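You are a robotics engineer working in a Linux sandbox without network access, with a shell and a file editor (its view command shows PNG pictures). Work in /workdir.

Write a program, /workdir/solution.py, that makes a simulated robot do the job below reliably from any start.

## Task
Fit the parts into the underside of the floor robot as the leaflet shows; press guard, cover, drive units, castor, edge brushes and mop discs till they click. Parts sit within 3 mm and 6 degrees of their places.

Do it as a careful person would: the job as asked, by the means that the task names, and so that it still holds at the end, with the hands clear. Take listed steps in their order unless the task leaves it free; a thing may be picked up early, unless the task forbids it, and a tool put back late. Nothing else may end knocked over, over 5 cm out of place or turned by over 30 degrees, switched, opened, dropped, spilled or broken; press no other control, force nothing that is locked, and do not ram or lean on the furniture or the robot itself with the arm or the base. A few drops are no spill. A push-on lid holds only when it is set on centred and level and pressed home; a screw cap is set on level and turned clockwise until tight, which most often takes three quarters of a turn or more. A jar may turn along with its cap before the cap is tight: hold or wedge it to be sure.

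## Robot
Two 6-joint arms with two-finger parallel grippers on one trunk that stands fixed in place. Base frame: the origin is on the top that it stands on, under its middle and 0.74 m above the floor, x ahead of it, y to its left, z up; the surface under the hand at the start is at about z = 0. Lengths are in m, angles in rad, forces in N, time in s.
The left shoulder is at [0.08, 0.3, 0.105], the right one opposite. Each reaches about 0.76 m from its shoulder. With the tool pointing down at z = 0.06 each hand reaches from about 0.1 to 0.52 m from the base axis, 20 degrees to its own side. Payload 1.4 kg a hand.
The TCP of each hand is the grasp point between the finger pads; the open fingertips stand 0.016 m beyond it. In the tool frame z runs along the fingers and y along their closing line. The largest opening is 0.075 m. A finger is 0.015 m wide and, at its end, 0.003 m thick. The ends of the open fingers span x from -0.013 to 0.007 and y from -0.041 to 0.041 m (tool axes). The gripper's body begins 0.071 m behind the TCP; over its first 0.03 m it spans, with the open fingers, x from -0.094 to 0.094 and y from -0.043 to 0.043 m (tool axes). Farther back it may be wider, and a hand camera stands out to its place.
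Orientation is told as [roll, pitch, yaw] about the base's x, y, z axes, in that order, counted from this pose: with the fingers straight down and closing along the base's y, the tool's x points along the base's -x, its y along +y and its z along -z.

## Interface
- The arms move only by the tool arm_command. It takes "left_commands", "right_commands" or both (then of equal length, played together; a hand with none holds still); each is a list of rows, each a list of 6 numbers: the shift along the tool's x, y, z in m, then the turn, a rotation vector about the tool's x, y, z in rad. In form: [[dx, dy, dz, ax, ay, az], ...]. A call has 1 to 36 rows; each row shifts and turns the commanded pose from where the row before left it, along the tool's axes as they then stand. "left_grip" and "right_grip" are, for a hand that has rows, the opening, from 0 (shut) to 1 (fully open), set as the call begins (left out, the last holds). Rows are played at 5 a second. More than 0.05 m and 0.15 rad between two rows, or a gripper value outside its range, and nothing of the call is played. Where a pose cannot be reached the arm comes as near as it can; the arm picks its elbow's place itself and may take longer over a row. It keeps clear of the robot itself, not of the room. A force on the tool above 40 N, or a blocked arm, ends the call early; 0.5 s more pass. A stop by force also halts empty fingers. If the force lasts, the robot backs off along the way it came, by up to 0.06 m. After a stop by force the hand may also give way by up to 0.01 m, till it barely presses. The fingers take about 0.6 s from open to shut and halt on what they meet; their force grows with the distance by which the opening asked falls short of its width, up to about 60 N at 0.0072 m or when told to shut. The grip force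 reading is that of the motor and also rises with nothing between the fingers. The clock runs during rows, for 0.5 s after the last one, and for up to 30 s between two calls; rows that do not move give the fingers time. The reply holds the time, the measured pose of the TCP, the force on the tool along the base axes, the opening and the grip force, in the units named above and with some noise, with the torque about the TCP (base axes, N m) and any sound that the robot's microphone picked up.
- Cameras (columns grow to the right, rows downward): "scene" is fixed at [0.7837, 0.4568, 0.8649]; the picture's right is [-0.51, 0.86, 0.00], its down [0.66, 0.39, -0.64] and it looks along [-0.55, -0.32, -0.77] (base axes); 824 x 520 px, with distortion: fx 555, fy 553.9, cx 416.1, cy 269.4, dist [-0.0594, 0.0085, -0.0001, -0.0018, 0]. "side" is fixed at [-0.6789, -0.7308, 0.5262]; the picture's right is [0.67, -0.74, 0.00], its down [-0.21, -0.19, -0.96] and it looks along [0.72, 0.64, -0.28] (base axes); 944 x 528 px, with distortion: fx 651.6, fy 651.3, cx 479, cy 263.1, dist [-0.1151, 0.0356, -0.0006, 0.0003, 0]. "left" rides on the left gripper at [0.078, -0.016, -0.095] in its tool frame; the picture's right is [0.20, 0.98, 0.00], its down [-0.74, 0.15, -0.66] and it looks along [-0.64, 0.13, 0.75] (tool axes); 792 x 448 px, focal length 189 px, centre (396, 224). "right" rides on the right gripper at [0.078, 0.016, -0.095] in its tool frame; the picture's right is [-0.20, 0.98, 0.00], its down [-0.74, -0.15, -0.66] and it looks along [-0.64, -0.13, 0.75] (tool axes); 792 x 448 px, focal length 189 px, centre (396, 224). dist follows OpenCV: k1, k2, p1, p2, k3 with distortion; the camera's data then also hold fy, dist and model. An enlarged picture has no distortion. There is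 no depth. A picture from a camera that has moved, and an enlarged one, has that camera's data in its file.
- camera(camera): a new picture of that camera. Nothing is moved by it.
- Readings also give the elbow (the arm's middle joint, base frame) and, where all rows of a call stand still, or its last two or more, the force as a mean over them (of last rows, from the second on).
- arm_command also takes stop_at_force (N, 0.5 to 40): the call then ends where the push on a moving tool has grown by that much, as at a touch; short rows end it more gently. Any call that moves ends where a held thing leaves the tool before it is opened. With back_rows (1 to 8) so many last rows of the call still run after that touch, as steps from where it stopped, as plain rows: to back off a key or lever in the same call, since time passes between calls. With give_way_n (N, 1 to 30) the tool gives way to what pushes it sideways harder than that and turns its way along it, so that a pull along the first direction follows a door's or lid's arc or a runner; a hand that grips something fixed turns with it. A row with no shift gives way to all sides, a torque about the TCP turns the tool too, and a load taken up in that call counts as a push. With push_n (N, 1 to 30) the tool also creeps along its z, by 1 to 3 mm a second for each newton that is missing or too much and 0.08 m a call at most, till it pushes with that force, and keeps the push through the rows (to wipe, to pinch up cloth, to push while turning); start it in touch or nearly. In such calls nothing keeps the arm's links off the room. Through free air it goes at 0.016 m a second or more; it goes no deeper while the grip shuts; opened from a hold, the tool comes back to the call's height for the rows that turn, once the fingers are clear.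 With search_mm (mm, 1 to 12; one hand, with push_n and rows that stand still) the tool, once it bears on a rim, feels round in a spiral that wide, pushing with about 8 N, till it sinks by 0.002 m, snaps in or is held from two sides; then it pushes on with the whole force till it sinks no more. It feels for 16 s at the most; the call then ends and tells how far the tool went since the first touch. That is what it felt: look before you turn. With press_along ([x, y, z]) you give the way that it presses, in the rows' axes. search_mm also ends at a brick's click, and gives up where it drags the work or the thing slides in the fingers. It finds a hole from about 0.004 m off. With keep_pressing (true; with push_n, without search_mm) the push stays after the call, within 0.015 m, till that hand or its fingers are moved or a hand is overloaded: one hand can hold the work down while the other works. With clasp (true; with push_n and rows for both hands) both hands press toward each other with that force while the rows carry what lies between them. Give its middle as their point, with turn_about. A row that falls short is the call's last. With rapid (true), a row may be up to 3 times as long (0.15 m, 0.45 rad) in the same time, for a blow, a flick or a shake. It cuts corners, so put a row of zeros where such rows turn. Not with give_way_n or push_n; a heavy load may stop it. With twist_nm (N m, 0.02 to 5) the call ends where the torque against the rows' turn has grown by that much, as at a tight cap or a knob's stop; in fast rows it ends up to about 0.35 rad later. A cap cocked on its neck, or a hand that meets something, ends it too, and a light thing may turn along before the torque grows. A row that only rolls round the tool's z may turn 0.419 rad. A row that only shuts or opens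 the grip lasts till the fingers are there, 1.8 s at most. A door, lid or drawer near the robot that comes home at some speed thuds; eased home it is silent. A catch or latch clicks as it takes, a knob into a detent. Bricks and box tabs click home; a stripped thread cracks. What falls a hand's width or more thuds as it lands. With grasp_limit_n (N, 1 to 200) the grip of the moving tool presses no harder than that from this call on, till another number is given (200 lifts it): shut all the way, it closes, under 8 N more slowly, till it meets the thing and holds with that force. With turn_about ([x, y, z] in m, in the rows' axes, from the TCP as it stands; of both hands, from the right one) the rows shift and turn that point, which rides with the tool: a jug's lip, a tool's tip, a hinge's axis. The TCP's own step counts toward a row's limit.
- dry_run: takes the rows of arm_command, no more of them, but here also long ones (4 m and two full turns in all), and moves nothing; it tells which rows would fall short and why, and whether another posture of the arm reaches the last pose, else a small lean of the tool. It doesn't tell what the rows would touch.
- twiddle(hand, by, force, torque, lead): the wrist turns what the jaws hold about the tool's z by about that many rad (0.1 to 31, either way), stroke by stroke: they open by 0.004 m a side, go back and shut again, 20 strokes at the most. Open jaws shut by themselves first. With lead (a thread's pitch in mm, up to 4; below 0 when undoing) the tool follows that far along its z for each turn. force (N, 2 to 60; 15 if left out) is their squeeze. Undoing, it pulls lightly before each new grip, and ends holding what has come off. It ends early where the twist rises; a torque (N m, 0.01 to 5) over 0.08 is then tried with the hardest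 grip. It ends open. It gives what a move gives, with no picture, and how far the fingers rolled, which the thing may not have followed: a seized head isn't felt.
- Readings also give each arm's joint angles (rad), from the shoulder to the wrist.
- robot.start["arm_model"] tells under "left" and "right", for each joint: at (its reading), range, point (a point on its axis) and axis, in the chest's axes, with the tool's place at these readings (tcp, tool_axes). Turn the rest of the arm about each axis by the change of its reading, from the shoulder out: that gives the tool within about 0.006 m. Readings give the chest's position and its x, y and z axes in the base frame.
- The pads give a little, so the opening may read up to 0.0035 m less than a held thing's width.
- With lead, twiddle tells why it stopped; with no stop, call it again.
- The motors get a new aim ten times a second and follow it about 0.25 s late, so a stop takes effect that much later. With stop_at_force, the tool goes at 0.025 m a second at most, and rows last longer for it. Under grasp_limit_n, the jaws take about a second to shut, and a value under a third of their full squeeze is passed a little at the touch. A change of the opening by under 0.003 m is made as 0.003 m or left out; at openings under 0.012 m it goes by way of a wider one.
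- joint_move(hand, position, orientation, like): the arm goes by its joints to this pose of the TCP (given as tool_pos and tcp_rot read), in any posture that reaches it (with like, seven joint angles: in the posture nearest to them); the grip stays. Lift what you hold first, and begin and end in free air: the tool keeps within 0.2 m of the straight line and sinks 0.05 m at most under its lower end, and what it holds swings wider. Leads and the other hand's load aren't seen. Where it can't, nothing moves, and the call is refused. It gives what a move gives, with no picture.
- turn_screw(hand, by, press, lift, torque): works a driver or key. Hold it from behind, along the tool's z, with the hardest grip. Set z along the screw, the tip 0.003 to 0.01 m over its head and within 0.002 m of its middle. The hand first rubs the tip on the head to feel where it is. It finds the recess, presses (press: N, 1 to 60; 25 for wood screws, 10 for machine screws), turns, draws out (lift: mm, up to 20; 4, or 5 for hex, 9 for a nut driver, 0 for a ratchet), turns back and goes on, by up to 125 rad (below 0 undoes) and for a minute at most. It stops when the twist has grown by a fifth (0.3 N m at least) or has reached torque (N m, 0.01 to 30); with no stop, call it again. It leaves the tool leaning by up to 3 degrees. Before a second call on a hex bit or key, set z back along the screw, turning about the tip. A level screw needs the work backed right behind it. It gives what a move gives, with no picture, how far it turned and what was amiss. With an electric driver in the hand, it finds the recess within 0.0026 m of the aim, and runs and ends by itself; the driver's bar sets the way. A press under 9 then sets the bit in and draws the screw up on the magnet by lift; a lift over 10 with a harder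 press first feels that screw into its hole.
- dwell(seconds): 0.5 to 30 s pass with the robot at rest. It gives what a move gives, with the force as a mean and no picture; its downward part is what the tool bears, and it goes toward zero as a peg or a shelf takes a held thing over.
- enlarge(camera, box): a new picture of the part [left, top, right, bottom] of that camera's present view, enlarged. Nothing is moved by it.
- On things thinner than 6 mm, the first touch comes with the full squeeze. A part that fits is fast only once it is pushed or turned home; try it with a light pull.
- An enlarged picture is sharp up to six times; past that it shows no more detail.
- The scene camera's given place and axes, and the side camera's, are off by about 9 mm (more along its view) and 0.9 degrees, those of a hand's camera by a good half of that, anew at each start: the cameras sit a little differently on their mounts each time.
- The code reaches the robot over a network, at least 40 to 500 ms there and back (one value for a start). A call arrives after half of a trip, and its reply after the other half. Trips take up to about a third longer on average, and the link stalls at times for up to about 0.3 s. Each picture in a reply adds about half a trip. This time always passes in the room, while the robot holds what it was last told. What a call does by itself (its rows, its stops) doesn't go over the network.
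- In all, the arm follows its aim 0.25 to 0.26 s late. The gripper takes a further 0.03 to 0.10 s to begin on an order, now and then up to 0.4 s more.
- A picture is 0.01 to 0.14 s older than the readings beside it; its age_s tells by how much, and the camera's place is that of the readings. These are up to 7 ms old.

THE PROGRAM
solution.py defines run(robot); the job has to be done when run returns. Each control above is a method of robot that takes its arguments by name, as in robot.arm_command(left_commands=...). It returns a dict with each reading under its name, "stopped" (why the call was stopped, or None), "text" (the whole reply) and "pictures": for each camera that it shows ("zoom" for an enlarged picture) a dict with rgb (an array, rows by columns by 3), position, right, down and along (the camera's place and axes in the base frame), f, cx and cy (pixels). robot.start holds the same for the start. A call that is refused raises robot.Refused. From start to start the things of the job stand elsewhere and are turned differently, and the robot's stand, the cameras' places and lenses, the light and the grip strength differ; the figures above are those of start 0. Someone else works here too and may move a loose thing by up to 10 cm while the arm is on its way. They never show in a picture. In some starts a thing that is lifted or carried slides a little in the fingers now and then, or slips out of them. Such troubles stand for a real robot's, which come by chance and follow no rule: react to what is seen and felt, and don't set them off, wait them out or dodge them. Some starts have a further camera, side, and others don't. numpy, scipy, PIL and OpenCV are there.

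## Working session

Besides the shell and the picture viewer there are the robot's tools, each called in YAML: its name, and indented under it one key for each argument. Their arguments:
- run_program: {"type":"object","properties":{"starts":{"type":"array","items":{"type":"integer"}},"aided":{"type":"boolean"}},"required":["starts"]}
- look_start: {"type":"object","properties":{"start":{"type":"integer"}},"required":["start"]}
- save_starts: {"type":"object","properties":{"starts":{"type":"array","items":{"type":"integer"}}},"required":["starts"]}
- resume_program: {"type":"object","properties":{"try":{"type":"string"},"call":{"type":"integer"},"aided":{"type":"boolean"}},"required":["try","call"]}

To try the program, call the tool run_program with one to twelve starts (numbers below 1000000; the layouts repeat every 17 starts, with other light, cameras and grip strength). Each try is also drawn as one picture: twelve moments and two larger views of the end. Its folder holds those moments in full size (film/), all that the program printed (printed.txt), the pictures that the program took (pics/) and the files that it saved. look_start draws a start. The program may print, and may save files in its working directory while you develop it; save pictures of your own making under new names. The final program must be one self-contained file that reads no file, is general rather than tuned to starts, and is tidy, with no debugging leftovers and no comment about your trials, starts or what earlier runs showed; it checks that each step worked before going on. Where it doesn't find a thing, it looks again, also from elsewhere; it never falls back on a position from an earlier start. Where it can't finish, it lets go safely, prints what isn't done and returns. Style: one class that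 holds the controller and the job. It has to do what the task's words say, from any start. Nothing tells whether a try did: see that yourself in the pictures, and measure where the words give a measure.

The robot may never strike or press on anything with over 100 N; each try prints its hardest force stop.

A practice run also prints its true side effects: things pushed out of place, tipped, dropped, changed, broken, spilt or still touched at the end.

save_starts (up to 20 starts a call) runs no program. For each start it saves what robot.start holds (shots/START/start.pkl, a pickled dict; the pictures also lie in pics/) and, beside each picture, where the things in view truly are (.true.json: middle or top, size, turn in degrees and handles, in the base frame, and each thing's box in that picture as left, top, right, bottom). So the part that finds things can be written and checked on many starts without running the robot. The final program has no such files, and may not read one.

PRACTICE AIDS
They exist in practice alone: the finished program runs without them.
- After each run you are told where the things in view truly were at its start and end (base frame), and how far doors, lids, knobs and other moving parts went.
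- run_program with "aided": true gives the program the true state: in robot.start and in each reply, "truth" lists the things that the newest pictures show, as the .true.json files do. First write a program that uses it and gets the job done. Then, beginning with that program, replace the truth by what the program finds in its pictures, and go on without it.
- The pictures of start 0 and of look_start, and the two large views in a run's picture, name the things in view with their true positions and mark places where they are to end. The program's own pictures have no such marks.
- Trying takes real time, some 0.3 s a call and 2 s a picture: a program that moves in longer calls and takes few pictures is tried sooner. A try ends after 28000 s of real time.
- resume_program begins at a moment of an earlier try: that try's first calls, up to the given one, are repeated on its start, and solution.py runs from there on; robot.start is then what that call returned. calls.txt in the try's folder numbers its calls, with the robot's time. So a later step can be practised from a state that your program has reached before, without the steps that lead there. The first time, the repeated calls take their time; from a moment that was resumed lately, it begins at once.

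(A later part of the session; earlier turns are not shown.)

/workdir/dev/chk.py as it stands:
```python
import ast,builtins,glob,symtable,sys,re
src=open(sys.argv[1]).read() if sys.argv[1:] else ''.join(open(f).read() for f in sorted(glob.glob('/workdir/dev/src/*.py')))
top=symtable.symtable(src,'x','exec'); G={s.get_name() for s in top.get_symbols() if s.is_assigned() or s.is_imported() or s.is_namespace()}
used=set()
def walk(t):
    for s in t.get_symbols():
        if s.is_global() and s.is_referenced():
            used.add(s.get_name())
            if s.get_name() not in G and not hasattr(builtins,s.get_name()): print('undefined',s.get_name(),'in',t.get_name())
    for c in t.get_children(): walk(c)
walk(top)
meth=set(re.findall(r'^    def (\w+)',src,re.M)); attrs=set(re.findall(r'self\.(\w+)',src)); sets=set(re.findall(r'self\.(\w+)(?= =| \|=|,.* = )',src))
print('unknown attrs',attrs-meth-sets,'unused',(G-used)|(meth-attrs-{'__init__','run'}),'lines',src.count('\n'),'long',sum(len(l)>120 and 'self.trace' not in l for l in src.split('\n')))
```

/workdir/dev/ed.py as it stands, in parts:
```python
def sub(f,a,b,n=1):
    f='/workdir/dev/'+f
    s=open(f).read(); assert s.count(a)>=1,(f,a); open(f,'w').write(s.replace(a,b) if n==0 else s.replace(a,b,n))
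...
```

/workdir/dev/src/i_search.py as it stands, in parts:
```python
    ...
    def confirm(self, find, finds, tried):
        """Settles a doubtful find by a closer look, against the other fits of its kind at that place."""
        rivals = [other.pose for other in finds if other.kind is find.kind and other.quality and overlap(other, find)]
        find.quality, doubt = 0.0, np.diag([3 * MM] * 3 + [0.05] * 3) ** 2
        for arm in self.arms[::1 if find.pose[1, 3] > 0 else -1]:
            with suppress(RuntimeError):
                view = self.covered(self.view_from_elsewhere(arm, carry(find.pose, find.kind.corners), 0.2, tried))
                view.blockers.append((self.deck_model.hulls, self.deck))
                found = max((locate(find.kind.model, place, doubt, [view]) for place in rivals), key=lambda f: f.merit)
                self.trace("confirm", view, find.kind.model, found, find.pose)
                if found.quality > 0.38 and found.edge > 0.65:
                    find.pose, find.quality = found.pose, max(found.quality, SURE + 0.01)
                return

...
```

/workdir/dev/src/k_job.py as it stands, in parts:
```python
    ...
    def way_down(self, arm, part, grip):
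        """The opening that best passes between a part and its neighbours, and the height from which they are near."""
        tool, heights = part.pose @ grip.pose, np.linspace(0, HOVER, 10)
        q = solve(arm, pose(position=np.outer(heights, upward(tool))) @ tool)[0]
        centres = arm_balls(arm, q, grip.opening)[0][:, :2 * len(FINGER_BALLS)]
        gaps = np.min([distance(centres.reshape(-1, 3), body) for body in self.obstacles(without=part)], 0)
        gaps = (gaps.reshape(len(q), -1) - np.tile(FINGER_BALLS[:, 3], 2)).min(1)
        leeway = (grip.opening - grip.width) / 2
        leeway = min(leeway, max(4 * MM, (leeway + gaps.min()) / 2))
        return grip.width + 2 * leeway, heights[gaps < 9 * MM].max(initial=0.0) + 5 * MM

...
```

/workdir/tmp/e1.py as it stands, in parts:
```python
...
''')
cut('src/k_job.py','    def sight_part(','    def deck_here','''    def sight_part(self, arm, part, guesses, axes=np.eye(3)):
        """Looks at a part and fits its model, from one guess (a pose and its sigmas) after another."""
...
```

```bash
cd /workdir; cat dev/src/g_control.py dev/src/h_look.py
```

```text
# ---------------------------------------------------------------- the controller and the job

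FRICTION = np.array([5.0, 13.0, 17.0, 11.0, 13.0, 12.0]) * 1e-3
STIFFNESS = np.array([80.0, 80.0, 80.0, 10.0, 10.0, 10.0])
SQUEEZE, TOUCH = 45.0, 8.0
HOVER = 45 * MM
FINGERTIPS = np.array([(-6, 0, 16), (6, 0, 16)]) * MM
PRESSES = (8, 12, 16, 20, 24, 28, 32, 36)
SEEN, SURE, TRUSTED = 0.3, 0.56, 0.66


class Assembler:
    """Drives both arms and fits the parts. A step that fails raises RuntimeError."""

    def __init__(self, robot):
        self.robot = robot
        self.kinds = part_kinds()
        self.deck_model = deck_shape()
        self.deck = self.board = self.leaflet = None
        self.stand = np.eye(4)
        self.parts = [Record(kind=kind, pose=None, last=None, seat=None, clicked=False, presses=0)
                      for kind in self.kinds for _ in kind.seats]
        self.clicked = False
        self.venture, self.mishaps = None, []
        self.random = np.random.default_rng(1)
        self.arms = [self.make_arm(name, side) for name, side in (("left", 1.0), ("right", -1.0))]

    # -------------------------------------------------------- moving

    def make_arm(self, name, side):
        start = self.robot.start
        arm = Record(name=name, side=side, errors=np.zeros(len(ERROR_SIGMAS)), covariance=np.diag(ERROR_SIGMAS ** 2),
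                     sightings=[], balance=None, part=None, held=None, width=0.0, origin=None,
                     adrift=True, stopped=None, balks=0)
        self.read(arm, start)
        arm.aim = arm.q
        arm.given_mount = inverse(links(side, arm.q)[-1]) @ camera_pose(start["pictures"][name])
        arm.rest = np.array([-0.85, -0.35, 1.6, 1.25, np.pi / 2, 0.0])
        q = self.random.uniform([-1.7, -0.9, 0.6, -0.2, 0.7, -1.9], [1.7, 1.2, 2.5, 1.45, 2.45, 1.9], (12000, 6))
        tools = links(side, q)[-1]
        q = q[(tools[:, 2, 2] < -0.55) & (tools[:, 2, 3] > 0.1) & (tools[:, 2, 3] < 0.3)]
        arm.postures = q[body_gap(arm, q) > 15 * MM]
        return arm

    def read(self, arm, reply):
        turn = Rotation.from_euler("xyz", reply[arm.name + "_tcp_rot"]).as_matrix()
        arm.q = joint_angles(arm.side, pose(turn @ TOOL_DOWN, reply[arm.name + "_tool_pos"]))[0]
        arm.opening = reply[arm.name + "_opening"]
        arm.push = reply[arm.name + "_wrist_force"][2]
        self.listen(reply)

    def listen(self, reply):
        heard = reply["text"].lower().partition("heard:")[2]
        self.clicked |= "snap" in heard or "click" in heard

    def play(self, arm, aims, opening=None, **options):
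        """Commands the joints through the aims, one a row. False if the arm was stopped or fell short."""
        aims = np.clip(np.atleast_2d(aims), *within_limits(0.035 * (arm.balks % 4)))
        if opening is not None:
            options[arm.name + "_grip"] = float(np.clip(opening / FULL_OPENING, 0, 1))
        while True:
            steps = np.diff(np.vstack([arm.aim, aims]), axis=0)
            rows = rows_through(links(arm.side, arm.aim)[-1], links(arm.side, aims)[-1])
            long = np.flatnonzero((norm(rows[:, :3]) > 0.048) | (norm(rows[:, 3:]) > 0.145))
            if not len(long):
                break
            aims = np.insert(aims, long, aims[long] - steps[long] / 2, axis=0)
        for first in range(0, len(rows), 36):
            reply = self.robot.arm_command(**{arm.name + "_commands": rows[first:first + 36].tolist()}, **options)
            self.read(arm, reply)
            arm.aim, arm.stopped = aims[:first + 36][-1], reply["stopped"]
            if arm.stopped or "out of reach" in reply["text"]:
                arm.aim, arm.adrift = arm.q, True
                arm.balks += "at its end" in reply["text"]
                return False
        arm.balks = 0
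        return True

    def anchor(self, arm):
        """Makes the commanded pose known again after a call that changed it by itself."""
        tool = links(arm.side, arm.q)[-1]
        angles = Rotation.from_matrix(tool[:3, :3] @ TOOL_DOWN).as_euler("xyz")
        try:
            reply = self.robot.joint_move(hand=arm.name, position=tool[:3, 3].tolist(), orientation=angles.tolist(),
                                          like=np.insert(arm.q, 2, 0.0).tolist())
        except self.robot.Refused:
            return
        arm.aim, arm.adrift = arm.q, bool(reply["stopped"])
        self.read(arm, reply)

    def set_grip(self, arm, opening, **options):
        self.play(arm, np.tile(arm.aim, (4, 1)), opening, **options)

    def glide(self, arm, tool, step=6 * MM, lead=1.0):
        """Moves in a straight line, each joint's aim leading it by its friction."""
        start = true_tool(arm, arm.q)
        way = gap(start, tool)
        count = int(max(norm(way[:3]) / step, norm(way[3:]) / (8 * step))) + 2
        shares = np.sin(np.arange(count + 1) / count * np.pi / 2) ** 2
        path = solve(arm, nudge(start, np.outer(shares, way)))[0]
        rates = np.diff(path, axis=0) / np.diff(shares)[:, None]
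        aims = path[1:] + lead * FRICTION * np.sign(rates) * (np.abs(rates) > 0.002)
        return self.play(arm, np.vstack([aims, aims[-1]]))

    def settle(self, arm, tool, tolerance=0.9 * MM, tries=5, pivot=np.zeros(3)):
        """Works off what is left of a move with those joints that are worth breaking loose."""
        subsets = np.array(list(product((0.0, 1.0), repeat=6)))
        weights = np.r_[1, 1, 0.7, 0.08, 0.08, 0.08]
        for attempt in range(tries + 1):
            now = true_tool(arm, arm.q)
            miss = gap(now, tool, pivot) * weights
            if norm(miss) < tolerance or attempt == tries or arm.push > TOUCH:
                break
            effect = gap(now, true_tool(arm, arm.q + 1e-6 * np.eye(6)), pivot).T * weights[:, None] / 1e-6
            usable = effect.T * subsets[..., None]
            moves = (np.linalg.inv(usable @ np.swapaxes(usable, 1, 2) + 0.015 ** 2 * np.eye(6)) @ usable) @ miss
            scatter = np.maximum(0.0015 + 0.02 * np.abs(moves), 0.005 - np.abs(moves)) * subsets * norm(effect.T)
            move = moves[np.argmin(norm(miss - moves @ effect.T) ** 2 + norm(scatter) ** 2)]
            if not move.any():
                break
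            way, lead = np.sign(move), arm.aim - arm.q
            loose = way * np.clip(lead * way, FRICTION, 2 * FRICTION + 0.01)
            aim = arm.q + np.where(way != 0, move + loose, 0.6 * lead)
            self.play(arm, [(arm.aim + aim) / 2, aim, aim])
        return norm(miss)

    def reach(self, arm, tool, **options):
        self.glide(arm, tool)
        return self.settle(arm, tool, **options)

    def lift(self, arm, height=HOVER):
        tool = true_tool(arm, arm.q)
        self.glide(arm, shift(*height * upward(tool)) @ tool, lead=1.4)

    def levers(self, arm, point):
        """How a point of the tool rises with each joint."""
        return gap(true_tool(arm, arm.q), true_tool(arm, arm.q + 1e-6 * np.eye(6)), point)[:, 2] / 1e-6

    def dip(self, arm, depth, point):
        """Sinks a little by the shoulder alone, which hardly moves the tool sideways."""
        turns = np.linspace(0, -depth / self.levers(arm, point)[1], 5) + FRICTION[1]
        self.play(arm, (arm.q + arm.aim) / 2 * (np.arange(6) != 1) + np.outer(arm.q[1] + turns, np.arange(6) == 1))

    def bear_down(self, arm, point, forces, until):
        """Presses straight down with a point of the tool, by growing forces, until a condition holds."""
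        base, levers = arm.q, self.levers(arm, point)
        for force in forces:
            aim = base - levers * force / STIFFNESS - FRICTION * np.tanh(levers / 0.03)
            if until() or not self.play(arm, [(arm.aim + aim) / 2, aim, aim]) or arm.push > 36:
                break
        done = until()
        self.relax(arm)
        return done

    def relax(self, arm):
        self.play(arm, np.linspace(arm.aim, arm.q, 4)[1:])

    # -------------------------------------------------------- keeping clear

    def obstacles(self, arm=None, without=None):
        bulks = placed(STAND_BULKS, self.stand)
        if self.deck is not None:
            bulks += placed(DECK_BULKS, self.deck)
        if self.board is None:
            bulks.append(bulk(1000, 3000, 0, 400, x=1020))
        else:
            bulks += placed([bulk(780, 320, 0, 12)], self.board)
            bulks += placed([bulk(424, 292, -130, 0, y=145)], self.leaflet @ LEANING)
        for part in self.parts:
            if part is not without and part.pose is not None:
                bulks += placed(part.kind.bulks, part.pose)
        if arm and any(part.pose is None for part in self.parts):
            bulks.append(bulk(3000, 3000, 0, 90 if self.deck is None else 65))
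        if arm:
            bulks += arm_bulks(self.other(arm), self.other(arm).q)
        return bulks

    def parked(self, arm):
        return norm(arm.q - arm.rest) < 0.15

    def other(self, arm):
        return self.arms[arm is self.arms[0]]

    def room(self, arm, q, bulks):
        """The least gap between the arm, with what it holds, and anything else."""
        load = () if arm.part is None else np.pad(carry(arm.held, arm.part.kind.corners), ((0, 0), (0, 1)))
        return clearances(*arm_balls(arm, q, arm.opening, load), bulks).min(-1)

    def waypoints(self, arm, ends):
        """Postures above and around both ends of a way, and some high ones between them."""
        steps = self.random.normal(np.r_[0.07 * Z_AXIS, 0, 0, 0], [0.035] * 3 + [0.2] * 3, (24, 6))
        steps[:3] = np.outer((0.03, 0.07, 0.12), np.r_[Z_AXIS, 0, 0, 0])
        near = solve(arm, nudge(true_tool(arm, ends)[:, None], steps))[0].reshape(-1, 6)
        high = arm.postures[links(arm.side, arm.postures)[-1][:, 2, 3] > 0.2]
        detours = high[np.argsort(norm(high - ends[0]) + norm(high - ends[1]))[:60:5]]
        return np.vstack([np.clip(near, *within_limits(0.05)), detours])

    def route(self, arm, goal):
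        """Joint angles to pass through on a short way to goal that keeps well clear of everything."""
        bulks, ends = self.obstacles(arm, arm.part), np.array([arm.q, goal])
        spots, allowed = true_tool(arm, ends)[:, :3, 3], self.room(arm, ends, bulks) - 3 * MM

        def tolls(q):
            away, room = norm(true_tool(arm, q)[:, None, :3, 3] - spots), self.room(arm, q, bulks)
            wanted = np.minimum((allowed + 0.25 * away).min(1), 24 * MM)
            least = np.minimum((allowed + 0.02 * away).min(1), 6 * MM)
            crowding = np.maximum(wanted - room, 0) + np.maximum(wanted - 8 * MM - body_gap(arm, q), 0)
            return np.where(room < least, np.inf, 0.2 * crowding / MM)

        nodes = np.vstack([ends, self.waypoints(arm, ends)])
        lengths = norm((nodes[:, None] - nodes) * [2, 2, 2, 1, 1, 0.5]) + 0.15
        costs, checked = lengths + np.maximum.outer(*[tolls(nodes)] * 2), np.eye(len(nodes), dtype=bool)
        for left in range(250, -1, -1):
            following = dijkstra(np.where(checked | bool(left), costs, np.inf), indices=1, return_predecessors=True)[1]
            if following[0] < 0:
                break
            path = [0]
            while path[-1] != 1:
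                path.append(following[path[-1]])
            legs = [(a, b) for a, b in zip(path, path[1:]) if not checked[a, b]]
            if not legs:
                return nodes[path[1:]]
            for a, b in legs:
                q = np.linspace(nodes[a], nodes[b], 4 + int(norm(nodes[b] - nodes[a]) / 0.05))
                costs[a, b] = costs[b, a] = lengths[a, b] + tolls(q).max()
                checked[a, b] = checked[b, a] = True
        raise RuntimeError(f"the {arm.name} arm has no free way")

    def sweep(self, arm, goal):
        """Turns the joints smoothly to these angles. False if the arm fell short of them."""
        if arm.adrift and self.room(arm, arm.q, self.obstacles(arm, arm.part)) > 8 * MM:
            self.anchor(arm)
        tools = links(arm.side, np.linspace(arm.q, goal, 9))[-1]
        steps = gap(tools[:-1], tools[1:])
        count = int(8 * max(norm(steps[:, :3]).max() / 0.028, norm(steps[:, 3:]).max() / 0.085)) + 2
        shares = np.sin(np.r_[1:count + 1, count] / count * np.pi / 2) ** 2
        lead = 0.8 * FRICTION * np.tanh((goal - arm.q) / 0.01)
        self.play(arm, arm.q + np.outer(shares, goal - arm.q) + lead)
        if arm.stopped:
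            raise RuntimeError(f"the {arm.name} arm was stopped on its way")
        lag = np.abs(arm.q - goal).max()
        arm.adrift |= lag > 0.035
        return lag < 0.08

    def travel(self, arm, goal, opening=None):
        """Goes by a free way to these joint angles."""
        goal = np.clip(goal, *JOINT_LIMITS)
        if not any(all(self.sweep(arm, node) for node in self.route(arm, goal)) for _ in range(3)):
            raise RuntimeError(f"the {arm.name} arm does not get where it should")
        if opening is not None and abs(opening - arm.opening) > 2 * MM:
            self.set_grip(arm, opening)

    def take_over(self, arm):
        """Sends the other arm out of the way."""
        other = self.other(arm)
        if not self.parked(other):
            self.travel(other, other.rest)
        other.adrift = True

    # -------------------------------------------------------- looking

    def look(self, arm, points):
        """The hand camera's enlarged view of the points."""
        given, place = self.robot.start["pictures"][arm.name], true_camera(arm, arm.q)
        local = carry(inverse(place), points)
        spots = local[:, :2] / np.maximum(local[:, 2:], 0.02) * given["f"] + [given["cx"], given["cy"]]
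        size = np.array(given["rgb"].shape[1::-1], float)
        low, high = np.clip(spots.min(0), 0, size), np.clip(spots.max(0), 0, size)
        extent = size * np.clip(((high - low) / size).max(), 0.18, 1.0)
        corner = np.clip((low + high - extent) / 2, 0, size - extent)
        reply = self.robot.enlarge(camera=arm.name, box=np.r_[corner, corner + extent].round().astype(int).tolist())
        self.listen(reply)
        picture = reply["pictures"]["zoom"]
        if arm.balance is None:
            arm.balance = board_tint([picture, given])
        if arm.balance is None:
            raise RuntimeError(f"the {arm.name} camera does not show the board")
        return make_view(picture, place, [(hand_shape(arm.opening).hulls, true_tool(arm, arm.q))], arm.balance)

    def covered(self, view, without=None):
        """The same view with the known parts, but for one, as things that block the sight."""
        parts = [(p.kind.model.hulls, p.pose) for p in self.parts if p is not without and p.pose is not None]
        return altered(view, blockers=view.blockers + parts)

    def viewpoints(self, arm, points, best_distance, unlike):
        """The best free posture, if any, unlike those given, from which the camera sees the points."""
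        q = arm.postures
        tools = true_tool(arm, q)
        cameras = tools @ mount(arm)
        local = carry(inverse(cameras), points)
        slopes = local[..., :2] / np.maximum(local[..., 2:], 0.01)
        seen = (np.abs(slopes[..., 0]) < 1.5) & (np.abs(slopes[..., 1]) < 1.1)
        in_tool = carry(inverse(tools), points)
        seen &= ~hidden(in_tool.reshape(-1, 3), mount(arm)[:3, 3], hand_shape(arm.opening).hulls).reshape(seen.shape)
        sight = cameras[:, :3, 3] - points.mean(0)
        cost = (4 * (1 - seen.mean(1)) + 2 * np.abs(np.log(norm(sight) / best_distance))
                + 2.5 * (1 - unit(sight)[:, 2]) + 0.3 * norm(slopes.mean(1)))
        cost += 2 * sum(np.exp(-(norm((q - other) * [2, 2, 2, 1.5, 1.5, 0.7]) / 1.2) ** 2) for other in unlike)
        order = np.argsort(cost)[:400]
        order = order[seen[order].mean(1) >= 0.6]
        return q[order[self.room(arm, q[order], self.obstacles(arm)) > 28 * MM][:1]] if len(order) else []

    # -------------------------------------------------------- the floor robot and the arms' errors

    def view_from_elsewhere(self, arm, points, distance, unlike):
        """A view of the points from a posture unlike those given, to which it is added."""
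        self.take_over(arm)
        for q in self.viewpoints(arm, points, distance, unlike):
            unlike.append(q)
            self.travel(arm, q, FULL_OPENING)
            return self.look(arm, (points[:, None] + circle(0.045, sides=8)).reshape(-1, 3))
        raise RuntimeError(f"the {arm.name} camera cannot get a view there")

    def search_deck(self, arm, view, spots):
        """The best fit of the floor robot to a view: first of its round outline, then at every yaw."""
        disc, fits, grid = disc_shape(), [Record(quality=0.0)], np.diag([5 * MM] * 2 + [0] * 4) ** 2
        discs = [anneal(disc, start, self.deck_doubt(arm, start[:3, 3]) + grid, [view], 5)
                 for start, _ in prospects(disc, np.eye(4)[None], spots, [view], 10 * MM, 6)]
        for best in sorted(discs, key=lambda found: -found.score)[:2]:
            turned = best.pose @ spin(np.radians(np.arange(0, 360, 4)))
            scores = rate_edges(self.deck_model, best.pose, turned, [view], 3 * MM)
            peaks = np.flatnonzero((scores >= np.roll(scores, 1)) & (scores >= np.roll(scores, -1)))
            fits += [locate(self.deck_model, turned[k], np.diag([8 * MM] * 3 + [0.03, 0.03, 0.05]) ** 2, [view])
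                     for k in peaks[np.argsort(-scores[peaks])[:3]]]
        return max(fits, key=lambda found: found.quality)

    def deck_doubt(self, arm, middle):
        """The covariance of where the floor robot seems to be, for what is unknown of the arm's errors."""
        jacobian = camera_jacobian(arm, arm.q, middle)
        return 2 * jacobian @ arm.covariance @ jacobian.T + np.diag([1.5 * MM] * 3 + [0.006] * 3) ** 2

    def find_floor_robot(self):
        area = np.array(list(product(np.arange(0.15, 0.56, 0.01), np.arange(-0.42, 0.43, 0.01), [DECK_HEIGHT])))
        tried = {arm.name: [] for arm in self.arms}
        for arm in 4 * self.arms[::1 if self.deck is None or self.deck[1, 3] > 0 else -1]:
            spots = area[area[:, 1] * arm.side > -0.1]
            with suppress(RuntimeError):
                view = self.view_from_elsewhere(arm, spots[::47], 0.35, tried[arm.name])
                found = self.search_deck(arm, view, spots)
                self.trace("robot", view, self.deck_model, found, getattr(found, "pose", None))
                if found.quality > 0.45 and found.count > 120:
                    return self.move_deck(found.pose)
        raise RuntimeError("the floor robot was not found")

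    def move_deck(self, place):
        """Takes note of where the floor robot is, with all that lies in it."""
        place = level(place, DECK_HEIGHT)
        for part in self.parts:
            if part.pose is not None and norm(part.pose[:2, 3] - self.deck[:2, 3]) < 0.135 and part.pose[2, 3] > 0.04:
                part.pose = place @ inverse(self.deck) @ part.pose
        self.deck = place

    def find_board(self):
        """Finds the board under the floor robot and the leaflet behind it."""
        model, tried, views = board_shape(), [], []
        half = np.array(list(product((-0.16, 0, 0.18), (0.1, 0.25, 0.4), [-0.06])))
        for _ in range(3):
            for arm in self.arms[::-1]:
                points = self.deck[:3, 3] + half * [1, arm.side, 1]
                with suppress(RuntimeError):
                    views.append(self.view_from_elsewhere(arm, points, 0.38, tried))
                    views[-1].blockers.append((self.deck_model.hulls, self.deck))
            turned = shift(*self.deck[:2, 3]) @ spin(np.radians(np.arange(-180, 0, 3)))
            start = turned[np.argmax([rate_colours(model, place, place[None], views) for place in turned])]
            board = locate(model, start, np.diag([0.03, 0.03, 0.001, 0.003, 0.003, 0.05]) ** 2, views)
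            behind = level(board.pose, 0) @ shift(y=0.174)
            doubt = np.linalg.inv(framed(behind[:3, :3], [0.02, 0.008, 0.002, 0.01, 0.005, 0.025]))
            leaflet = locate(leaflet_shape(), behind, doubt, views)
            for view in views: self.trace("board", view, model, board, start); self.trace("leaflet", view, leaflet_shape(), leaflet, behind)
            if board.support > 0.3 and leaflet.support > 0.25:
                break
        self.board, self.leaflet = level(board.pose, 0), level(leaflet.pose, 0)

    def sight_deck(self, arm):
        """Looks at the floor robot and, if it is made out, learns the arm's errors from that."""
        covariance = self.deck_doubt(arm, carry(self.deck, self.deck_model.centre))
        margin = 2 * np.sqrt(np.trace(covariance[:3, :3]))
        view = self.look(arm, carry(self.deck, circle(0.145 + margin)))
        found = locate(self.deck_model, self.deck, covariance, [view])
        if found.quality < 0.5 and margin > 0.02:
            found = self.search_deck(arm, view, self.deck[:3, 3] + np.mgrid[-8:9, -8:9, 0:1].reshape(3, -1).T * 0.01)
        if found.quality < 0.45 or found.count < 120:
            return False
        camera = self.deck @ inverse(found.pose) @ view.pose
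        lever = np.eye(6)
        lever[:3, 3:] = cross(camera[:3, 3] - carry(self.deck, self.deck_model.centre), np.eye(3))
        lever[:3, 3:] = -lever[:3, 3:].T
        scatter = lever @ np.linalg.inv(found.information) @ lever.T * 4 + np.diag([0.6 * MM] * 3 + [0.0025] * 3) ** 2
        arm.sightings.append(Record(q=arm.q, camera=camera, weight=np.linalg.cholesky(np.linalg.inv(scatter)).T))
        calibrate(arm)
        return True

    def learn_arm(self, arm, wanted=9):
        self.take_over(arm)
        points = carry(self.deck, np.vstack([circle(0.12, sides=12), circle(0.06, sides=6)]))
        tried = []
        while len(arm.sightings) < wanted and len(tried) < 2 * wanted:
            for q in self.viewpoints(arm, points, 0.25, tried):
                self.travel(arm, q, FULL_OPENING)
                self.sight_deck(arm)
            tried.append(arm.q)
        if len(arm.sightings) < 4:
            raise RuntimeError(f"the {arm.name} camera does not make out the floor robot")

    def prepare(self):
        for arm in self.arms:
            self.anchor(arm)
            self.play(arm, arm.q + np.outer(np.linspace(0.25, 1, 4), [0, -0.25, 0.1, -0.1, 0, 0]))
            self.travel(arm, arm.rest)
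        self.find_floor_robot()
        for arm in sorted(self.arms, key=lambda arm: -norm(arm.q - arm.rest)):
            self.learn_arm(arm)
        left, right = (arm.errors[6:8] for arm in self.arms)
        self.stand = shift(0.06) @ shift(*(left + right) / 2) @ spin((right[0] - left[0]) / 0.6) @ shift(-0.06)
        self.find_board()
```

```bash
cd /workdir; cat dev/src/d_vision.py dev/ed.py dev/lv.sh dev/stub_full.py dev/build.py
```

```text
# ---------------------------------------------------------------- pictures

# Log red/green, log blue/green and log brightness of each paint, less those of the green board.
PAINT_MEANS = np.array([(0, 0, 0), (0.82, -0.37, 0.05), (-0.5, 0.79, -0.25), (-0.16, 0.45, 0.16),
                        (0.15, 0.18, 0.1), (0.175, 0.19, -0.17), (0.185, 0.14, -0.8), (0.195, 0.11, 0.4),
                        (0, 0, -0.1), (0.105, 0.135, 0.02), (0.12, 0.27, 0.45), (0.18, 0.18, -0.45)], np.float32)
PAINT_SIGMAS = np.array([(99, 99, 99), (0.16, 0.24, 0.5), (0.3, 0.16, 0.55), (0.09, 0.07, 0.33),
                         (0.04, 0.04, 0.45), (0.035, 0.03, 0.28), (0.055, 0.05, 0.39), (0.04, 0.035, 0.42),
                         (0.035, 0.035, 0.35), (0.04, 0.05, 0.22), (0.09, 0.12, 0.4), (0.03, 0.03, 0.38)], np.float32)
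PAINT_COVERS = np.where(np.arange(len(PAINT_MEANS)) == PRINT, 0.2, 1.0)
SIDE_SHADE = np.array([-0.03, -0.03, -0.35], np.float32)
TINT_AXES = np.array([(1, 0, 1 / 3), (-1, -1, 1 / 3), (0, 1, 1 / 3)], np.float32)


def tint(colours):
    return np.log(colours.astype(np.float32) + 8) @ TINT_AXES


def likeness(tints, paints):
    return (1 + np.sum(((tints - PAINT_MEANS[paints]) / PAINT_SIGMAS[paints]) ** 2, -1) / 12) ** -3


def board_tint(pictures):
    """The tint of the green board in one camera's pictures, or None if it does not show."""
    tints = np.concatenate([tint(cv2.blur(p["rgb"], (5, 5))[::4, ::4]).reshape(-1, 3) for p in pictures])
    green = tints[(tints[:, 0] + tints[:, 1] < -0.24) & (tints[:, :2] < -0.02).all(1)]
    return np.median(green, 0) if len(green) > 200 else None


def camera_pose(picture):
    axes = np.stack([picture["right"], picture["down"], picture["along"]], 1)
    return pose(Rotation.from_matrix(axes).as_matrix(), picture["position"])


def make_view(picture, place, blockers=(), balance=None):
    """A picture taken from place. blockers: (hulls, pose) pairs that stand in front of things."""
    return Record(image=cv2.GaussianBlur(picture["rgb"], (0, 0), 0.7), pose=place, f=picture["f"],
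                  middle=np.array([picture["cx"], picture["cy"]]) - 0.5, blockers=list(blockers),
                  balance=balance, cache={})


def altered(view, **changes):
    return Record(**{**vars(view), **changes})


def pixels(view, local):
    """Pixels of points in the camera's axes, and which of them lie in the picture."""
    spots = local[..., :2] / np.maximum(local[..., 2:], 0.01) * view.f + view.middle
    height, width = view.image.shape[:2]
    inside = (spots > 3).all(-1) & (spots[..., 0] < width - 4) & (spots[..., 1] < height - 4)
    return spots, inside & (local[..., 2] > 0.02)


def blocked(view, points):
    out = np.zeros(len(points), bool)
    for hulls, place in view.blockers:
        out |= hidden(points, view.pose[:3, 3], hulls, place)
    return out


def visible_edges(model, place, view, most=400):
    edges = outline(model, carry(inverse(place), view.pose[:3, 3]))
    world = carry(place, edges.points)
    keep = np.flatnonzero(pixels(view, carry(inverse(view.pose), world))[1])
    keep = keep[~blocked(view, world[keep])]
    keep = keep[np.linspace(0, len(keep) - 1, min(most, len(keep))).astype(int)]
    return Record(**{key: value[keep] for key, value in vars(edges).items()})


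def edge_lines(view, relative, edges):
    """Edge points in the camera's axes, their pixels and their normals in the picture."""
    local = carry(relative, edges.points)
    way = edges.tangents @ np.swapaxes(relative[..., :3, :3], -1, -2)
    way = unit(way[..., :2] * local[..., 2:] - local[..., :2] * way[..., 2:])
    return local, pixels(view, local)[0], way[..., ::-1] * [-1, 1]


def edge_candidates(view, spots, normals, edges, reach):
    """Offsets and strengths of the brightness steps along each edge point's normal."""
    steps = np.arange(-reach - 3, reach + 4)
    line = spots[:, None] + steps[:, None] * normals[:, None]
    aside = (normals[:, ::-1] * [1.5, -1.5])[:, None]
    profile = sum(cv2.remap(view.image, (line + k * aside).astype(np.float32), None, cv2.INTER_LINEAR,
                            borderMode=cv2.BORDER_REPLICATE).astype(np.float32) for k in (-1, 0, 1)) / 3
    change = profile[:, 3:-1] - profile[:, 1:-3]
    size = norm(change)
    before, here, after = size[:, :-2], size[:, 1:-1], size[:, 2:]
    strength = here / (norm(profile[:, 3:-3]) + 25)
    peak = (here >= before) & (here > after) & (strength > 0.04)
    peak &= change[:, 1:-1].sum(2) * edges.step[:, None] >= 0
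    offsets = steps[3:-3] + 0.5 * (before - after) / np.minimum(before - 2 * here + after, -1e-6)
    strength = np.where(peak, np.minimum(strength / 0.2, 1.0), 0.0)
    if view.balance is not None:
        for side, colours in enumerate((profile[:, :-6], profile[:, 6:])):
            strength *= 0.2 + 0.8 * likeness(tint(colours) - view.balance, edges.paints[:, side, None])
    return np.where(peak, offsets, 0.0), strength


def match_edges(view, place, edges, blur, pivot):
    """For each edge point: how far its edge is off (pixels), how sure, and the Jacobian."""
    relative = inverse(view.pose) @ place
    local, spots, normals = edge_lines(view, relative, edges)
    offsets, strength = edge_candidates(view, spots, normals, edges, int(2.5 * blur + 2))
    chance = strength * np.exp(-0.5 * (offsets / blur) ** 2)
    rows, best = np.arange(len(spots)), chance.argmax(1)
    slope = np.c_[normals, -np.sum(normals * local[:, :2], 1) / local[:, 2]] * view.f / local[:, 2:]
    slope = slope @ view.pose[:3, :3].T
    lever = (edges.points - pivot) @ place[:3, :3].T
    return offsets[rows, best], chance[rows, best] / (chance.sum(1) + 0.1), np.c_[slope, cross(lever, slope)]


def refine(model, place, views, prior, blurs=(4, 3, 2, 1.5, 1, 1), anchor=None):
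    """Fits the model's edges to the views. prior: information about the step from anchor."""
    anchor = place if anchor is None else anchor
    found = Record(pose=place, support=0.0, count=0, information=prior)
    for stage, blur in enumerate(blurs):
        if stage % 3 == 0:
            seen = [(view, edges) for view in views
                    for edges in [visible_edges(model, found.pose, view)] if len(edges.points) > 5]
        if not seen:
            break
        weights = np.concatenate([edges.weight for _, edges in seen])
        for _ in range(2):
            offset, sure, jacobian = map(np.concatenate, zip(*(
                match_edges(view, found.pose, edges, blur, model.centre) for view, edges in seen)))
            scaled = jacobian.T * (sure * weights / (2.0 * blur ** 2))
            information = scaled @ jacobian + prior
            step = np.linalg.solve(information, scaled @ offset + prior @ gap(found.pose, anchor, model.centre))
            found = Record(pose=nudge(found.pose, step, model.centre), count=len(sure),
                           support=np.average(sure, weights=weights), information=information)
    return found


def view_tints(view):
    if "tints" not in view.cache:
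        view.cache["tints"] = tint(cv2.GaussianBlur(view.image, (0, 0), 1.2)) - view.balance
    return view.cache["tints"]


def edge_distances(view):
    """For eight directions, each pixel's distance to the nearest edge that faces that way."""
    if "distances" not in view.cache:
        smooth = cv2.GaussianBlur(np.log(view.image.astype(np.float32) + 20), (0, 0), 0.9)
        dx, dy = cv2.Sobel(smooth, -1, 1, 0), cv2.Sobel(smooth, -1, 0, 1)
        xx, yy, xy = (np.einsum("ijk,ijk->ij", a, b) for a, b in ((dx, dx), (dy, dy), (dx, dy)))
        angle, size = 0.5 * np.arctan2(2 * xy, xx - yy), 1000 * np.sqrt(np.hypot(xx - yy, 2 * xy))
        thin = cv2.Canny(*((size * f(angle)).astype(np.int16) for f in (np.cos, np.sin)), 170, 300, L2gradient=True)
        sector = np.where(thin > 0, np.floor(angle * 8 / np.pi).astype(np.int8) % 8, -1)
        away = [cv2.distanceTransform(((sector != k) & (sector != (k - 1) % 8)).astype(np.uint8), cv2.DIST_L2, 3)
                for k in range(8)]
        view.cache["distances"] = (3 * np.minimum(away, 85)).astype(np.uint8)
    return view.cache["distances"]


def visible_skin(model, place, view, most=80):
    eye = carry(inverse(place), view.pose[:3, 3])
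    keep = np.flatnonzero(np.sum(unit(eye - model.skin) * model.skin_normals, 1) > 0.2)
    keep = keep[np.linspace(0, len(keep) - 1, min(most, len(keep))).astype(int)]
    keep = keep[~hidden(model.skin[keep], eye, model.hulls) & ~blocked(view, carry(place, model.skin[keep]))]
    steepness = np.clip(1 - model.skin_normals[keep] @ place[2, :3], 0, 1).astype(np.float32)
    return model.skin[keep], model.skin_paints[keep], np.outer(steepness, SIDE_SHADE)


def rate_colours(model, middle, poses, views, most=80, fussy=False):
    """How well the colours in the views bear out poses that lie around middle. fussy: each paint has to show."""
    total, count = np.zeros((2, len(poses), len(PAINT_MEANS)))
    for view in views:
        points, paints, shades = visible_skin(model, middle, view, most)
        spots, inside = pixels(view, carry((inverse(view.pose) @ poses).astype(np.float32), points))
        x, y = np.moveaxis(np.rint(spots * inside[..., None]).astype(int), -1, 0)
        which = np.eye(len(PAINT_MEANS))[paints]
        total += (likeness(view_tints(view)[y, x] - shades, paints) * inside) @ which
        count += inside @ which
    total = np.minimum(total / PAINT_COVERS, count)
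    worst = np.sqrt(((total + 1) / (count + 1)).min(1)) if fussy else 1.0
    return worst * total.sum(1) / (0.7 * count.sum(1) + 0.3 * count.sum(1).max() + 4)


def rate_edges(model, middle, poses, views, blur):
    """How well the edges in the views bear them out, to within blur (m)."""
    total, count = np.zeros((2, len(poses)))
    for view in views:
        edges = visible_edges(model, middle, view, 120)
        local, spots, normals = edge_lines(view, (inverse(view.pose) @ poses).astype(np.float32), edges)
        inside = pixels(view, local)[1]
        x, y = np.moveaxis(np.rint(spots * inside[..., None]).astype(int), -1, 0)
        sector = np.rint(np.arctan2(normals[..., 1], normals[..., 0]) * 8 / np.pi).astype(int) % 8
        off = edge_distances(view)[sector, y, x] / 3 / (1 + blur * view.f / np.maximum(local[..., 2], 0.02))
        total += (np.exp(-0.5 * off ** 2) * inside) @ edges.weight
        count += inside @ edges.weight
    return total / (0.7 * count + 0.3 * count.max() + 4)


def rate(model, middle, poses, views, blur):
    return rate_colours(model, middle, poses, views), rate_edges(model, middle, poses, views, blur)


def prospects(model, stances, spots, views, blur, count):
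    """The best few poses, apart from each other, out of all stances at all spots, with their ratings."""
    if not len(spots):
        return []
    views = [altered(view, blockers=[]) for view in views]
    middle, places = shift(*spots.mean(0)), pose(position=spots)
    colours = np.max([rate_colours(model, middle @ stance, places @ stance, views, 30, fussy=True)
                      for stance in stances[::len(stances) // 10 + 1]], 0)
    places = places[np.argsort(-colours)[:200]] if colours.max() > 0.1 else places[:0]
    found = []
    if len(places):
        scores = np.prod([rate(model, middle @ stance, places @ stance, views, blur) for stance in stances], 1)
        for _ in range(count):
            stance, place = np.unravel_index(scores.argmax(), scores.shape)
            found.append((places[place] @ stances[stance], scores[stance, place]))
            alike = norm(gap(stances[stance], stances)[:, 3:]) < 0.5
            scores[np.ix_(alike, norm(places[:, :3, 3] - places[place, :3, 3]) < 0.025)] = 0.0
    return found


def anneal(model, start, covariance, views, rounds=6, count=160):
    """The best pose that a shrinking random search around start comes upon, and its rating."""
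    random = np.random.default_rng(0)
    scale = np.r_[1, 1, 1, [0.6 * model.radius] * 3]
    precision = np.linalg.inv(covariance)
    mean, spread_now = np.zeros(6), covariance
    for _ in range(rounds):
        steps = mean + np.vstack([np.zeros(6), random.multivariate_normal(np.zeros(6), spread_now, count)])
        blur = max(0.3 * norm(np.sqrt(np.diag(spread_now)) * scale), 0.7 * MM)
        poses = nudge(start, steps, model.centre)
        score = np.mean(rate(model, poses[0], poses, views, blur), 0)
        order = np.argsort(0.003 * np.sum(steps @ precision * steps, 1) - score)[:count // 12]
        mean = np.average(steps[order], 0, np.arange(len(order), 0, -1) ** 2)
        spread_now = 0.7 * np.cov(steps[order].T) + 0.15 * spread_now
    return Record(pose=poses[order[0]], score=score[order[0]])


def locate(model, start, covariance, views, coarse=True, blur=6):
    """Search, then edge fit. quality joins the colour and edge ratings; merit leans more on the edges."""
    guess = anneal(model, start, covariance, views).pose if coarse else start
    found = refine(model, guess, views, np.linalg.inv(covariance), np.minimum((6, 4, 3, 2, 1.5, 1, 1), blur), start)
    found.colour, found.edge = (float(r[0]) for r in rate(model, found.pose, found.pose[None], views, 0.4 * MM))
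    found.quality = np.sqrt(found.colour) * found.edge
    found.merit = found.quality * found.edge
    return found


def verify(model, place, view):
    """The fit to a view of a pose that is nearly right, if at all."""
    return locate(model, place, np.diag([2 * MM] * 3 + [0.025] * 3) ** 2, [view], coarse=False)
def sub(f,a,b,n=1):
    f='/workdir/dev/'+f
    s=open(f).read(); assert s.count(a)>=1,(f,a); open(f,'w').write(s.replace(a,b) if n==0 else s.replace(a,b,n))
def cut(f,a,b,new):
    """replace from the start of a up to (not including) b; b=None: to the end"""
    f='/workdir/dev/'+f
    s=open(f).read(); i=s.index(a); j=len(s) if b is None else s.index(b,i+1); open(f,'w').write(s[:i]+new+s[j:])
#!/bin/bash
# compact view of a run's log: lv.sh run [all]
f=/workdir/runs/$1/log.txt
if [ -z "$2" ]; then grep -E "^>>|left the|stopped|force|thud|refus" $f | grep -vE "patch|found" | sed 's/  */ /g; s/arm_command [a-z_]*=[0-9]*//g; s/grip \[[^]]*\] cost 0.0 //; s/\. / /g' | cut -c1-170
else grep -E "^ ?>|heard|left the" $f | grep -vE "patch|found" | cut -c1-150 | awk '/^>>/{printf "\n"} {printf "%s | ",$0}' | sed 's/  */ /g; s/arm_command [a-z_]*=[0-9]*//g'; fi
import sys; sys.path.insert(0,'/workdir/dev')
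from aid import *
def run(robot):
    t0=time.time(); J=Assembler(Tap(robot)); J.run(); print('real',round(time.time()-t0))
"""concatenates dev/src into a self-contained solution, without the trace calls"""
import ast,glob,sys
src=''.join(open(f).read() for f in sorted(glob.glob('/workdir/dev/src/*.py')))
src=src[:src.index('\n    def trace(self')]
lines=src.split('\n'); drop=set()
def is_trace(n): return isinstance(n,ast.Expr) and isinstance(n.value,ast.Call) and getattr(n.value.func,'attr','')=='trace' and getattr(n.value.func.value,'id','')=='self'
for n in ast.walk(ast.parse(src)):
    if is_trace(n) or (isinstance(n,(ast.For,ast.If)) and all(is_trace(b) for b in n.body) and not n.orelse): drop|=set(range(n.lineno-1,n.end_lineno))
out='\n'.join(l for i,l in enumerate(lines) if i not in drop).rstrip()+'\n\n\ndef run(robot):\n    Assembler(robot).run()\n'
ast.parse(out); assert 'self.trace' not in out
open(sys.argv[1] if len(sys.argv)>1 else '/workdir/solution.py','w').write(out); print(out.count('\n'),'lines')
```

```bash
cd /workdir/dev; cat > e.py <<'EOF'
from ed import *
sub('src/k_job.py',"tool, heights = part.pose @ grip.pose, np.linspace(0, HOVER, 10)","tool, heights = part.pose @ grip.pose, np.linspace(6 * MM, HOVER, 9)")
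sub('src/i_search.py',"""                if found.quality > 0.38 and found.edge > 0.65:
""","""                if found.quality > 0.44 and found.edge > (0.78 if find.kind.sketch is find.kind.model else 0.65):
""")
EOF
python e.py; cd ..; python dev/chk.py; cat dev/aid.py | head -120; cat dev/qstat.py
```

```text
unknown attrs set() unused {'section', 'Assembler', 'misfit'} lines 2022 long 0
from lib import *
NAMES=dict(zip(["brush roller","roller guard","battery pack","battery cover","drive unit","ball castor","dust box","filter cassette","edge brush","mop disc"],range(10)))
def things_of(d):
    return d if isinstance(d,list) else d.get('things',d)
def true_pose(kind,t):
    R=spin(np.radians(t['yaw']))
    if t['tilt']>60: R=R@kind.tipped[0]
    return shift(*t['centre'])@R@shift(*-kind.model.centre)
def true_deck(ts):
    t=[t for t in ts if t['name']=='floor robot'][0]; return shift(*t['centre'][:2],DECK_HEIGHT)@spin(np.radians(t['yaw']))
def all_truth(n):
    out={}
    for f in sorted(glob.glob(f'/workdir/shots/{n%17}/pics/*.true.json')):
        for t in things_of(json.load(open(f))): out[t['name'],tuple(t['centre'])]=t
    return list(out.values())
def adopt(J,ts):
    W=J.deck@inverse(true_deck(ts)); J.parts=[]
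    if J.board is None: J.board=shift(J.deck[0,3]-0.008,J.deck[1,3])@spin(-np.pi/2); J.leaflet=J.board@shift(y=0.172)
    for t in ts:
        if t['name'] in NAMES:
            k=J.kinds[NAMES[t['name']]]; J.parts.append(Record(kind=k,pose=W@true_pose(k,t),seat=None,tilt=t['tilt'],clicked=False,presses=0,last=None))
        if t['name']=='floor robot board':
            J.board=W@shift(*t['centre'][:2])@spin(np.radians(t['yaw']))
            if J.board[0,1]<0: J.board=J.board@spin(np.pi)
            J.leaflet=J.board@shift(y=0.172)
    for p in J.parts:
        if 1<p.tilt<60:
            c=carry(inverse(J.board),p.pose[:3,3])[:2]; k=np.argmax(np.abs(c)-[.39,.16]); out=J.board[:3,k]*np.sign(c[k])
            p.pose=nudge(p.pose,np.r_[0,0,0,cross(Z_AXIS,out)*np.radians(p.tilt)],p.kind.model.centre)
class Fake:
    def __init__(s,n): s.start=pickle.load(open(f'/workdir/shots/{n}/start.pkl','rb'))
class Tap:
    """logs calls, counts them"""
    def __init__(s,robot,count=0): s.r=robot; s.n=count; s.start=robot.start; s.Refused=robot.Refused; s.f=open('log.txt','a'); s.last=None
    def note(s,*a): print(*a,file=s.f,flush=True)
    def __getattr__(s,name):
        def call(**k):
            s.n+=1; r=getattr(s.r,name)(**k); s.last=r
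            o={a:(len(b) if a.endswith('commands') else np.round(b,3) if a!='camera' and a!='hand' else b) for a,b in k.items() if a not in('like','position','orientation')}
            h=k.get('hand') or ('left' if 'left_commands' in k else 'right' if 'right_commands' in k else None)
            extra=[l for l in r['text'].split('\n') if not l.startswith(('t:','left_','right_','chest','left joints','right joints','stopped'))]
            s.note(s.n,name,' '.join(f'{a}={b}' for a,b in o.items()),*(('z',round(r[h+'_tool_pos'][2]*1e3,1),'F',r[h+'_wrist_force'],'op',r[h+'_opening'],r[h+'_grasp_force']) if h else ()),r['stopped'] or '',' | '.join(extra)[:400] if h else '')
            return r
        return call
def save(J,name):
    r=J.robot; J.robot=None; pickle.dump((r.n,J.__dict__),open(name+'.pkl','wb')); J.robot=r; r.note('checkpoint',name,r.n)
def load(robot,f):
    n,d=pickle.load(open(f,'rb')); J=Assembler.__new__(Assembler); J.__dict__=d; J.robot=Tap(robot,n) if robot else None
    if robot:
        d0=os.path.dirname(f)
        if os.path.exists(d0+'/pics/000_left.json'): J.robot.start={'pictures':{a:loadpic(d0+f'/pics/000_{a}.png') for a in ('left','right')}}
    J.__dict__.setdefault('stand',np.eye(4)); J.__dict__.setdefault('mishaps',[]); J.__dict__.setdefault('daring',0.0); J.__dict__.setdefault('venture',None); [(a.__dict__.setdefault('stopped',None),a.__dict__.setdefault('balks',0)) for a in J.arms]; J.kinds=part_kinds(); J.deck_model=deck_shape()
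    for p in J.parts: p.kind=[k for k in J.kinds if k.name==p.kind.name][0]
    return J
def fmt(T): return np.r_[T[:3,3]*1e3,np.degrees(rotvec(T[:3,:3]))].round(1)
def fgap(g): return np.r_[g[:3]*1e3,np.degrees(g[3:])].round(1)
def _trace(self,tag,*a):
    if self.robot is None or not hasattr(self.robot,'note'): return
    if len(a)>=4 and hasattr(a[0],'image'):
        view,model,found,start=a[:4]
        if start is None: return self.robot.note('   ',tag,'nothing')
        self.robot.note('   ',tag,f'q {found.quality:.2f} c {found.colour:.2f} e {found.edge:.2f} s {found.support:.2f} n {found.count}',fgap(gap(start,found.pose,model.centre)),*a[4:])
        cv2.imwrite(f'v{self.robot.n:04d}_{tag}{"b"*len(glob.glob(f"v{self.robot.n:04d}_{tag}*"))}.jpg',draw(view,model,found.pose),[1,80])
    elif tag=='checkpoint': save(self,f'c{self.robot.n}')
    elif tag=='move':
        m=a[0]; self.robot.note('>>',self.robot.n,m.part.kind.name,m.arm.name,f'grip {fgap(gap(m.part.kind.grips[0].pose,m.grip.pose)).round()} cost {m.grip.cost:.1f} total {m.total:.1f} from',(m.start[:3,3]*1e3).round(),f'tilt {np.degrees(tilt_of(m.start)):.0f} to','seat' if m.seat is not None else f'{(m.stand[:3,3]*1e3).round()} tilt {np.degrees(tilt_of(m.stand)):.0f}')
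    elif isinstance(a[0],np.ndarray) and len(a)==1: self.robot.note(' >',self.robot.n,tag,fgap(a[0]))
    else: self.robot.note('>>',self.robot.n,tag,*a)
Assembler.trace=_trace
def view_of(J,arm,f,opening=None):
    p=loadpic(f); q=joint_angles(arm.side,camera_pose(p)@inverse(arm.given_mount))[0]
    v=make_view(p,true_camera(arm,q),[(hand_shape(arm.opening if opening is None else opening).hulls,true_tool(arm,q))],arm.balance); v.q=q; return v
def pic_of(run,call):
    fs=sorted(glob.glob(run+'/pics/*_zoom.png'),key=lambda f:int(os.path.basename(f).split('_')[0]))
    calls=[int(l.split()[0]) for l in open(run+'/log.txt') if l.split()[1:2]==['enlarge']]
    return fs[calls.index(call)-len(calls)]
from plantest import *
for n in map(int,sys.argv[1:]):
    J=setup(n); out=[]; moves=0
    for k in J.kinds:
        for _ in range(12):
            loose=[p for p in J.parts if p.kind is k and p.seat is None]
            if not loose: break
            taken=[p.seat[:3,3] for p in J.parts if p.kind is k and p.seat is not None]; seats=[s for s in k.seats if all(norm(s[:3,3]-t)>MM for t in taken)]
            m=J.best_move(loose,seats); moves+=1
            if m is None: out.append('NONE '+k.name); p=loose[0]; p.seat=seats[0]; p.pose=J.deck@p.seat; continue
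            for tag,T in (('p',m.start@m.grip.pose),('s' if m.seat is None else 'S',m.stand@m.way@m.grip.pose)):
                q=solve(m.arm,raised(T,np.array([0,0,0])[:1,None,None][0,0,0]))[0]; q2=solve(m.arm,raised(T,HOVER))[0]
                bg=min(body_gap(m.arm,q),body_gap(m.arm,q2))*1e3
                if max(q[2],q2[2])>2.42 or bg<25: out.append(f'{k.name[:6]}.{tag}{(T[:2,3]*1e3).round().astype(int)} e{max(q[2],q2[2]):.2f} g{bg:.0f}')
            if m.seat is None: m.part.pose=m.stand@m.way
            else: m.part.seat=m.seat@m.way; m.part.pose=J.deck@m.part.seat
    print(n,moves,*out,sep=' | ',flush=True)
```

```bash
cd /workdir; cat dev/slips.py; for d in runs/03[3-9]_start*; do if [ -f $d/log.txt ]; then awk -v d=$(basename $d) '/^>> [0-9]+ (brush|roller|battery|drive|castor|dust|filter|edge|mop)/{last=$0} /left the tool/{split(last,a," "); printf "\n%s DROP %s %s:", d, a[3], a[4]; pend=1} /^>> [0-9]+ found/{if(pend){$1="";$2="";$3=""; printf "%s", $0; pend=0}}' $d/log.txt; fi; done | cut -c1-140
```

```text
import glob,re
n=0;runs=0
for f in sorted(glob.glob('/workdir/runs/0[23]*/log.txt')):
    L=open(f).read().split('\n'); runs+=1; part=''
    for i,l in enumerate(L):
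        m=re.match(r'>> \d+ ([a-z ]+) (left|right) grip.*from \[(.*?)\] tilt (\d+)',l)
        if m: part=m.group(1); frm=m.group(3); t0=m.group(4)
        if 'left the tool' in l:
            z=l.split(' z ')[1].split()[0] if ' z ' in l else '?'
            nxt=[x for x in L[i:] if ' found '+part in x][:1]
            print(f.split('/')[3],part,'t',t0,'z',z,'from',' '.join(frm.split()),'->',' '.join(nxt[0].split('found '+part)[1].split()) if nxt else None); n+=1
print(n,runs)

033_start205 DROP brush roller:   brush roller [533. 176. 4.] 5 0.57
033_start205 DROP brush roller:   brush roller [536. 174. 4.] 5 0.59
033_start205 DROP edge brush:   edge brush [157. 119. 2.] 12 0.7
033_start212 DROP drive unit:   drive unit [237. 59. 24.] 90 0.64
033_start219 DROP dust box:   dust box [328. -54. 9.] 1 0.65
033_start219 DROP dust box:   dust box [356. -11. 4.] 16 0.58
034_start223 DROP brush roller:   brush roller [462. 224. 11.] 0 0.57
034_start223 DROP drive unit:   drive unit [252. 191. 27.] 90 0.68
034_start230 DROP drive unit:   drive unit [ 261. -140. 9.] 2 0.69
034_start234 DROP drive unit:   drive unit [ 374. -107. 22.] 87 0.69
037_start250 DROP brush roller:   brush roller [ 95. 193. 11.] 8 0.57
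037_start261 DROP battery left:   battery [316. 444. 11.] 4 0.71
037_start261 DROP castor left:   castor [396. 392. 25.] 90 0.77
037_start271 DROP drive unit:   drive unit [246. -40. 26.] 88 0.71
037_start271 DROP drive unit:   drive unit [243. -39. 27.] 88 0.64
039_start272 DROP drive unit:   drive unit [307. -92. 10.] 1 0.65
039_start272 DROP castor right:   castor [278. -85. 25.] 89 0.8
039_start276 DROP drive unit:   drive unit [424. 338. 27.] 90 0.64
039_start276 DROP castor right:   castor [ 522. -324. 14.] 90 0.74
039_start278 DROP drive unit:   drive unit [455. -15. 19.] 88 0.73
```

```bash
cd /workdir; cp dev/stub_full.py solution.py; cd dev; timeout 500 python plantest.py 0 8 | cut -c1-600
```

```text
0 1 1 1 1 4 2 1 1 2 2 22 s [0.13 0.17 0.19]
8 2 1 1 1 6 3 1 1 2 2 57 s [0.15 0.18 0.21]
```

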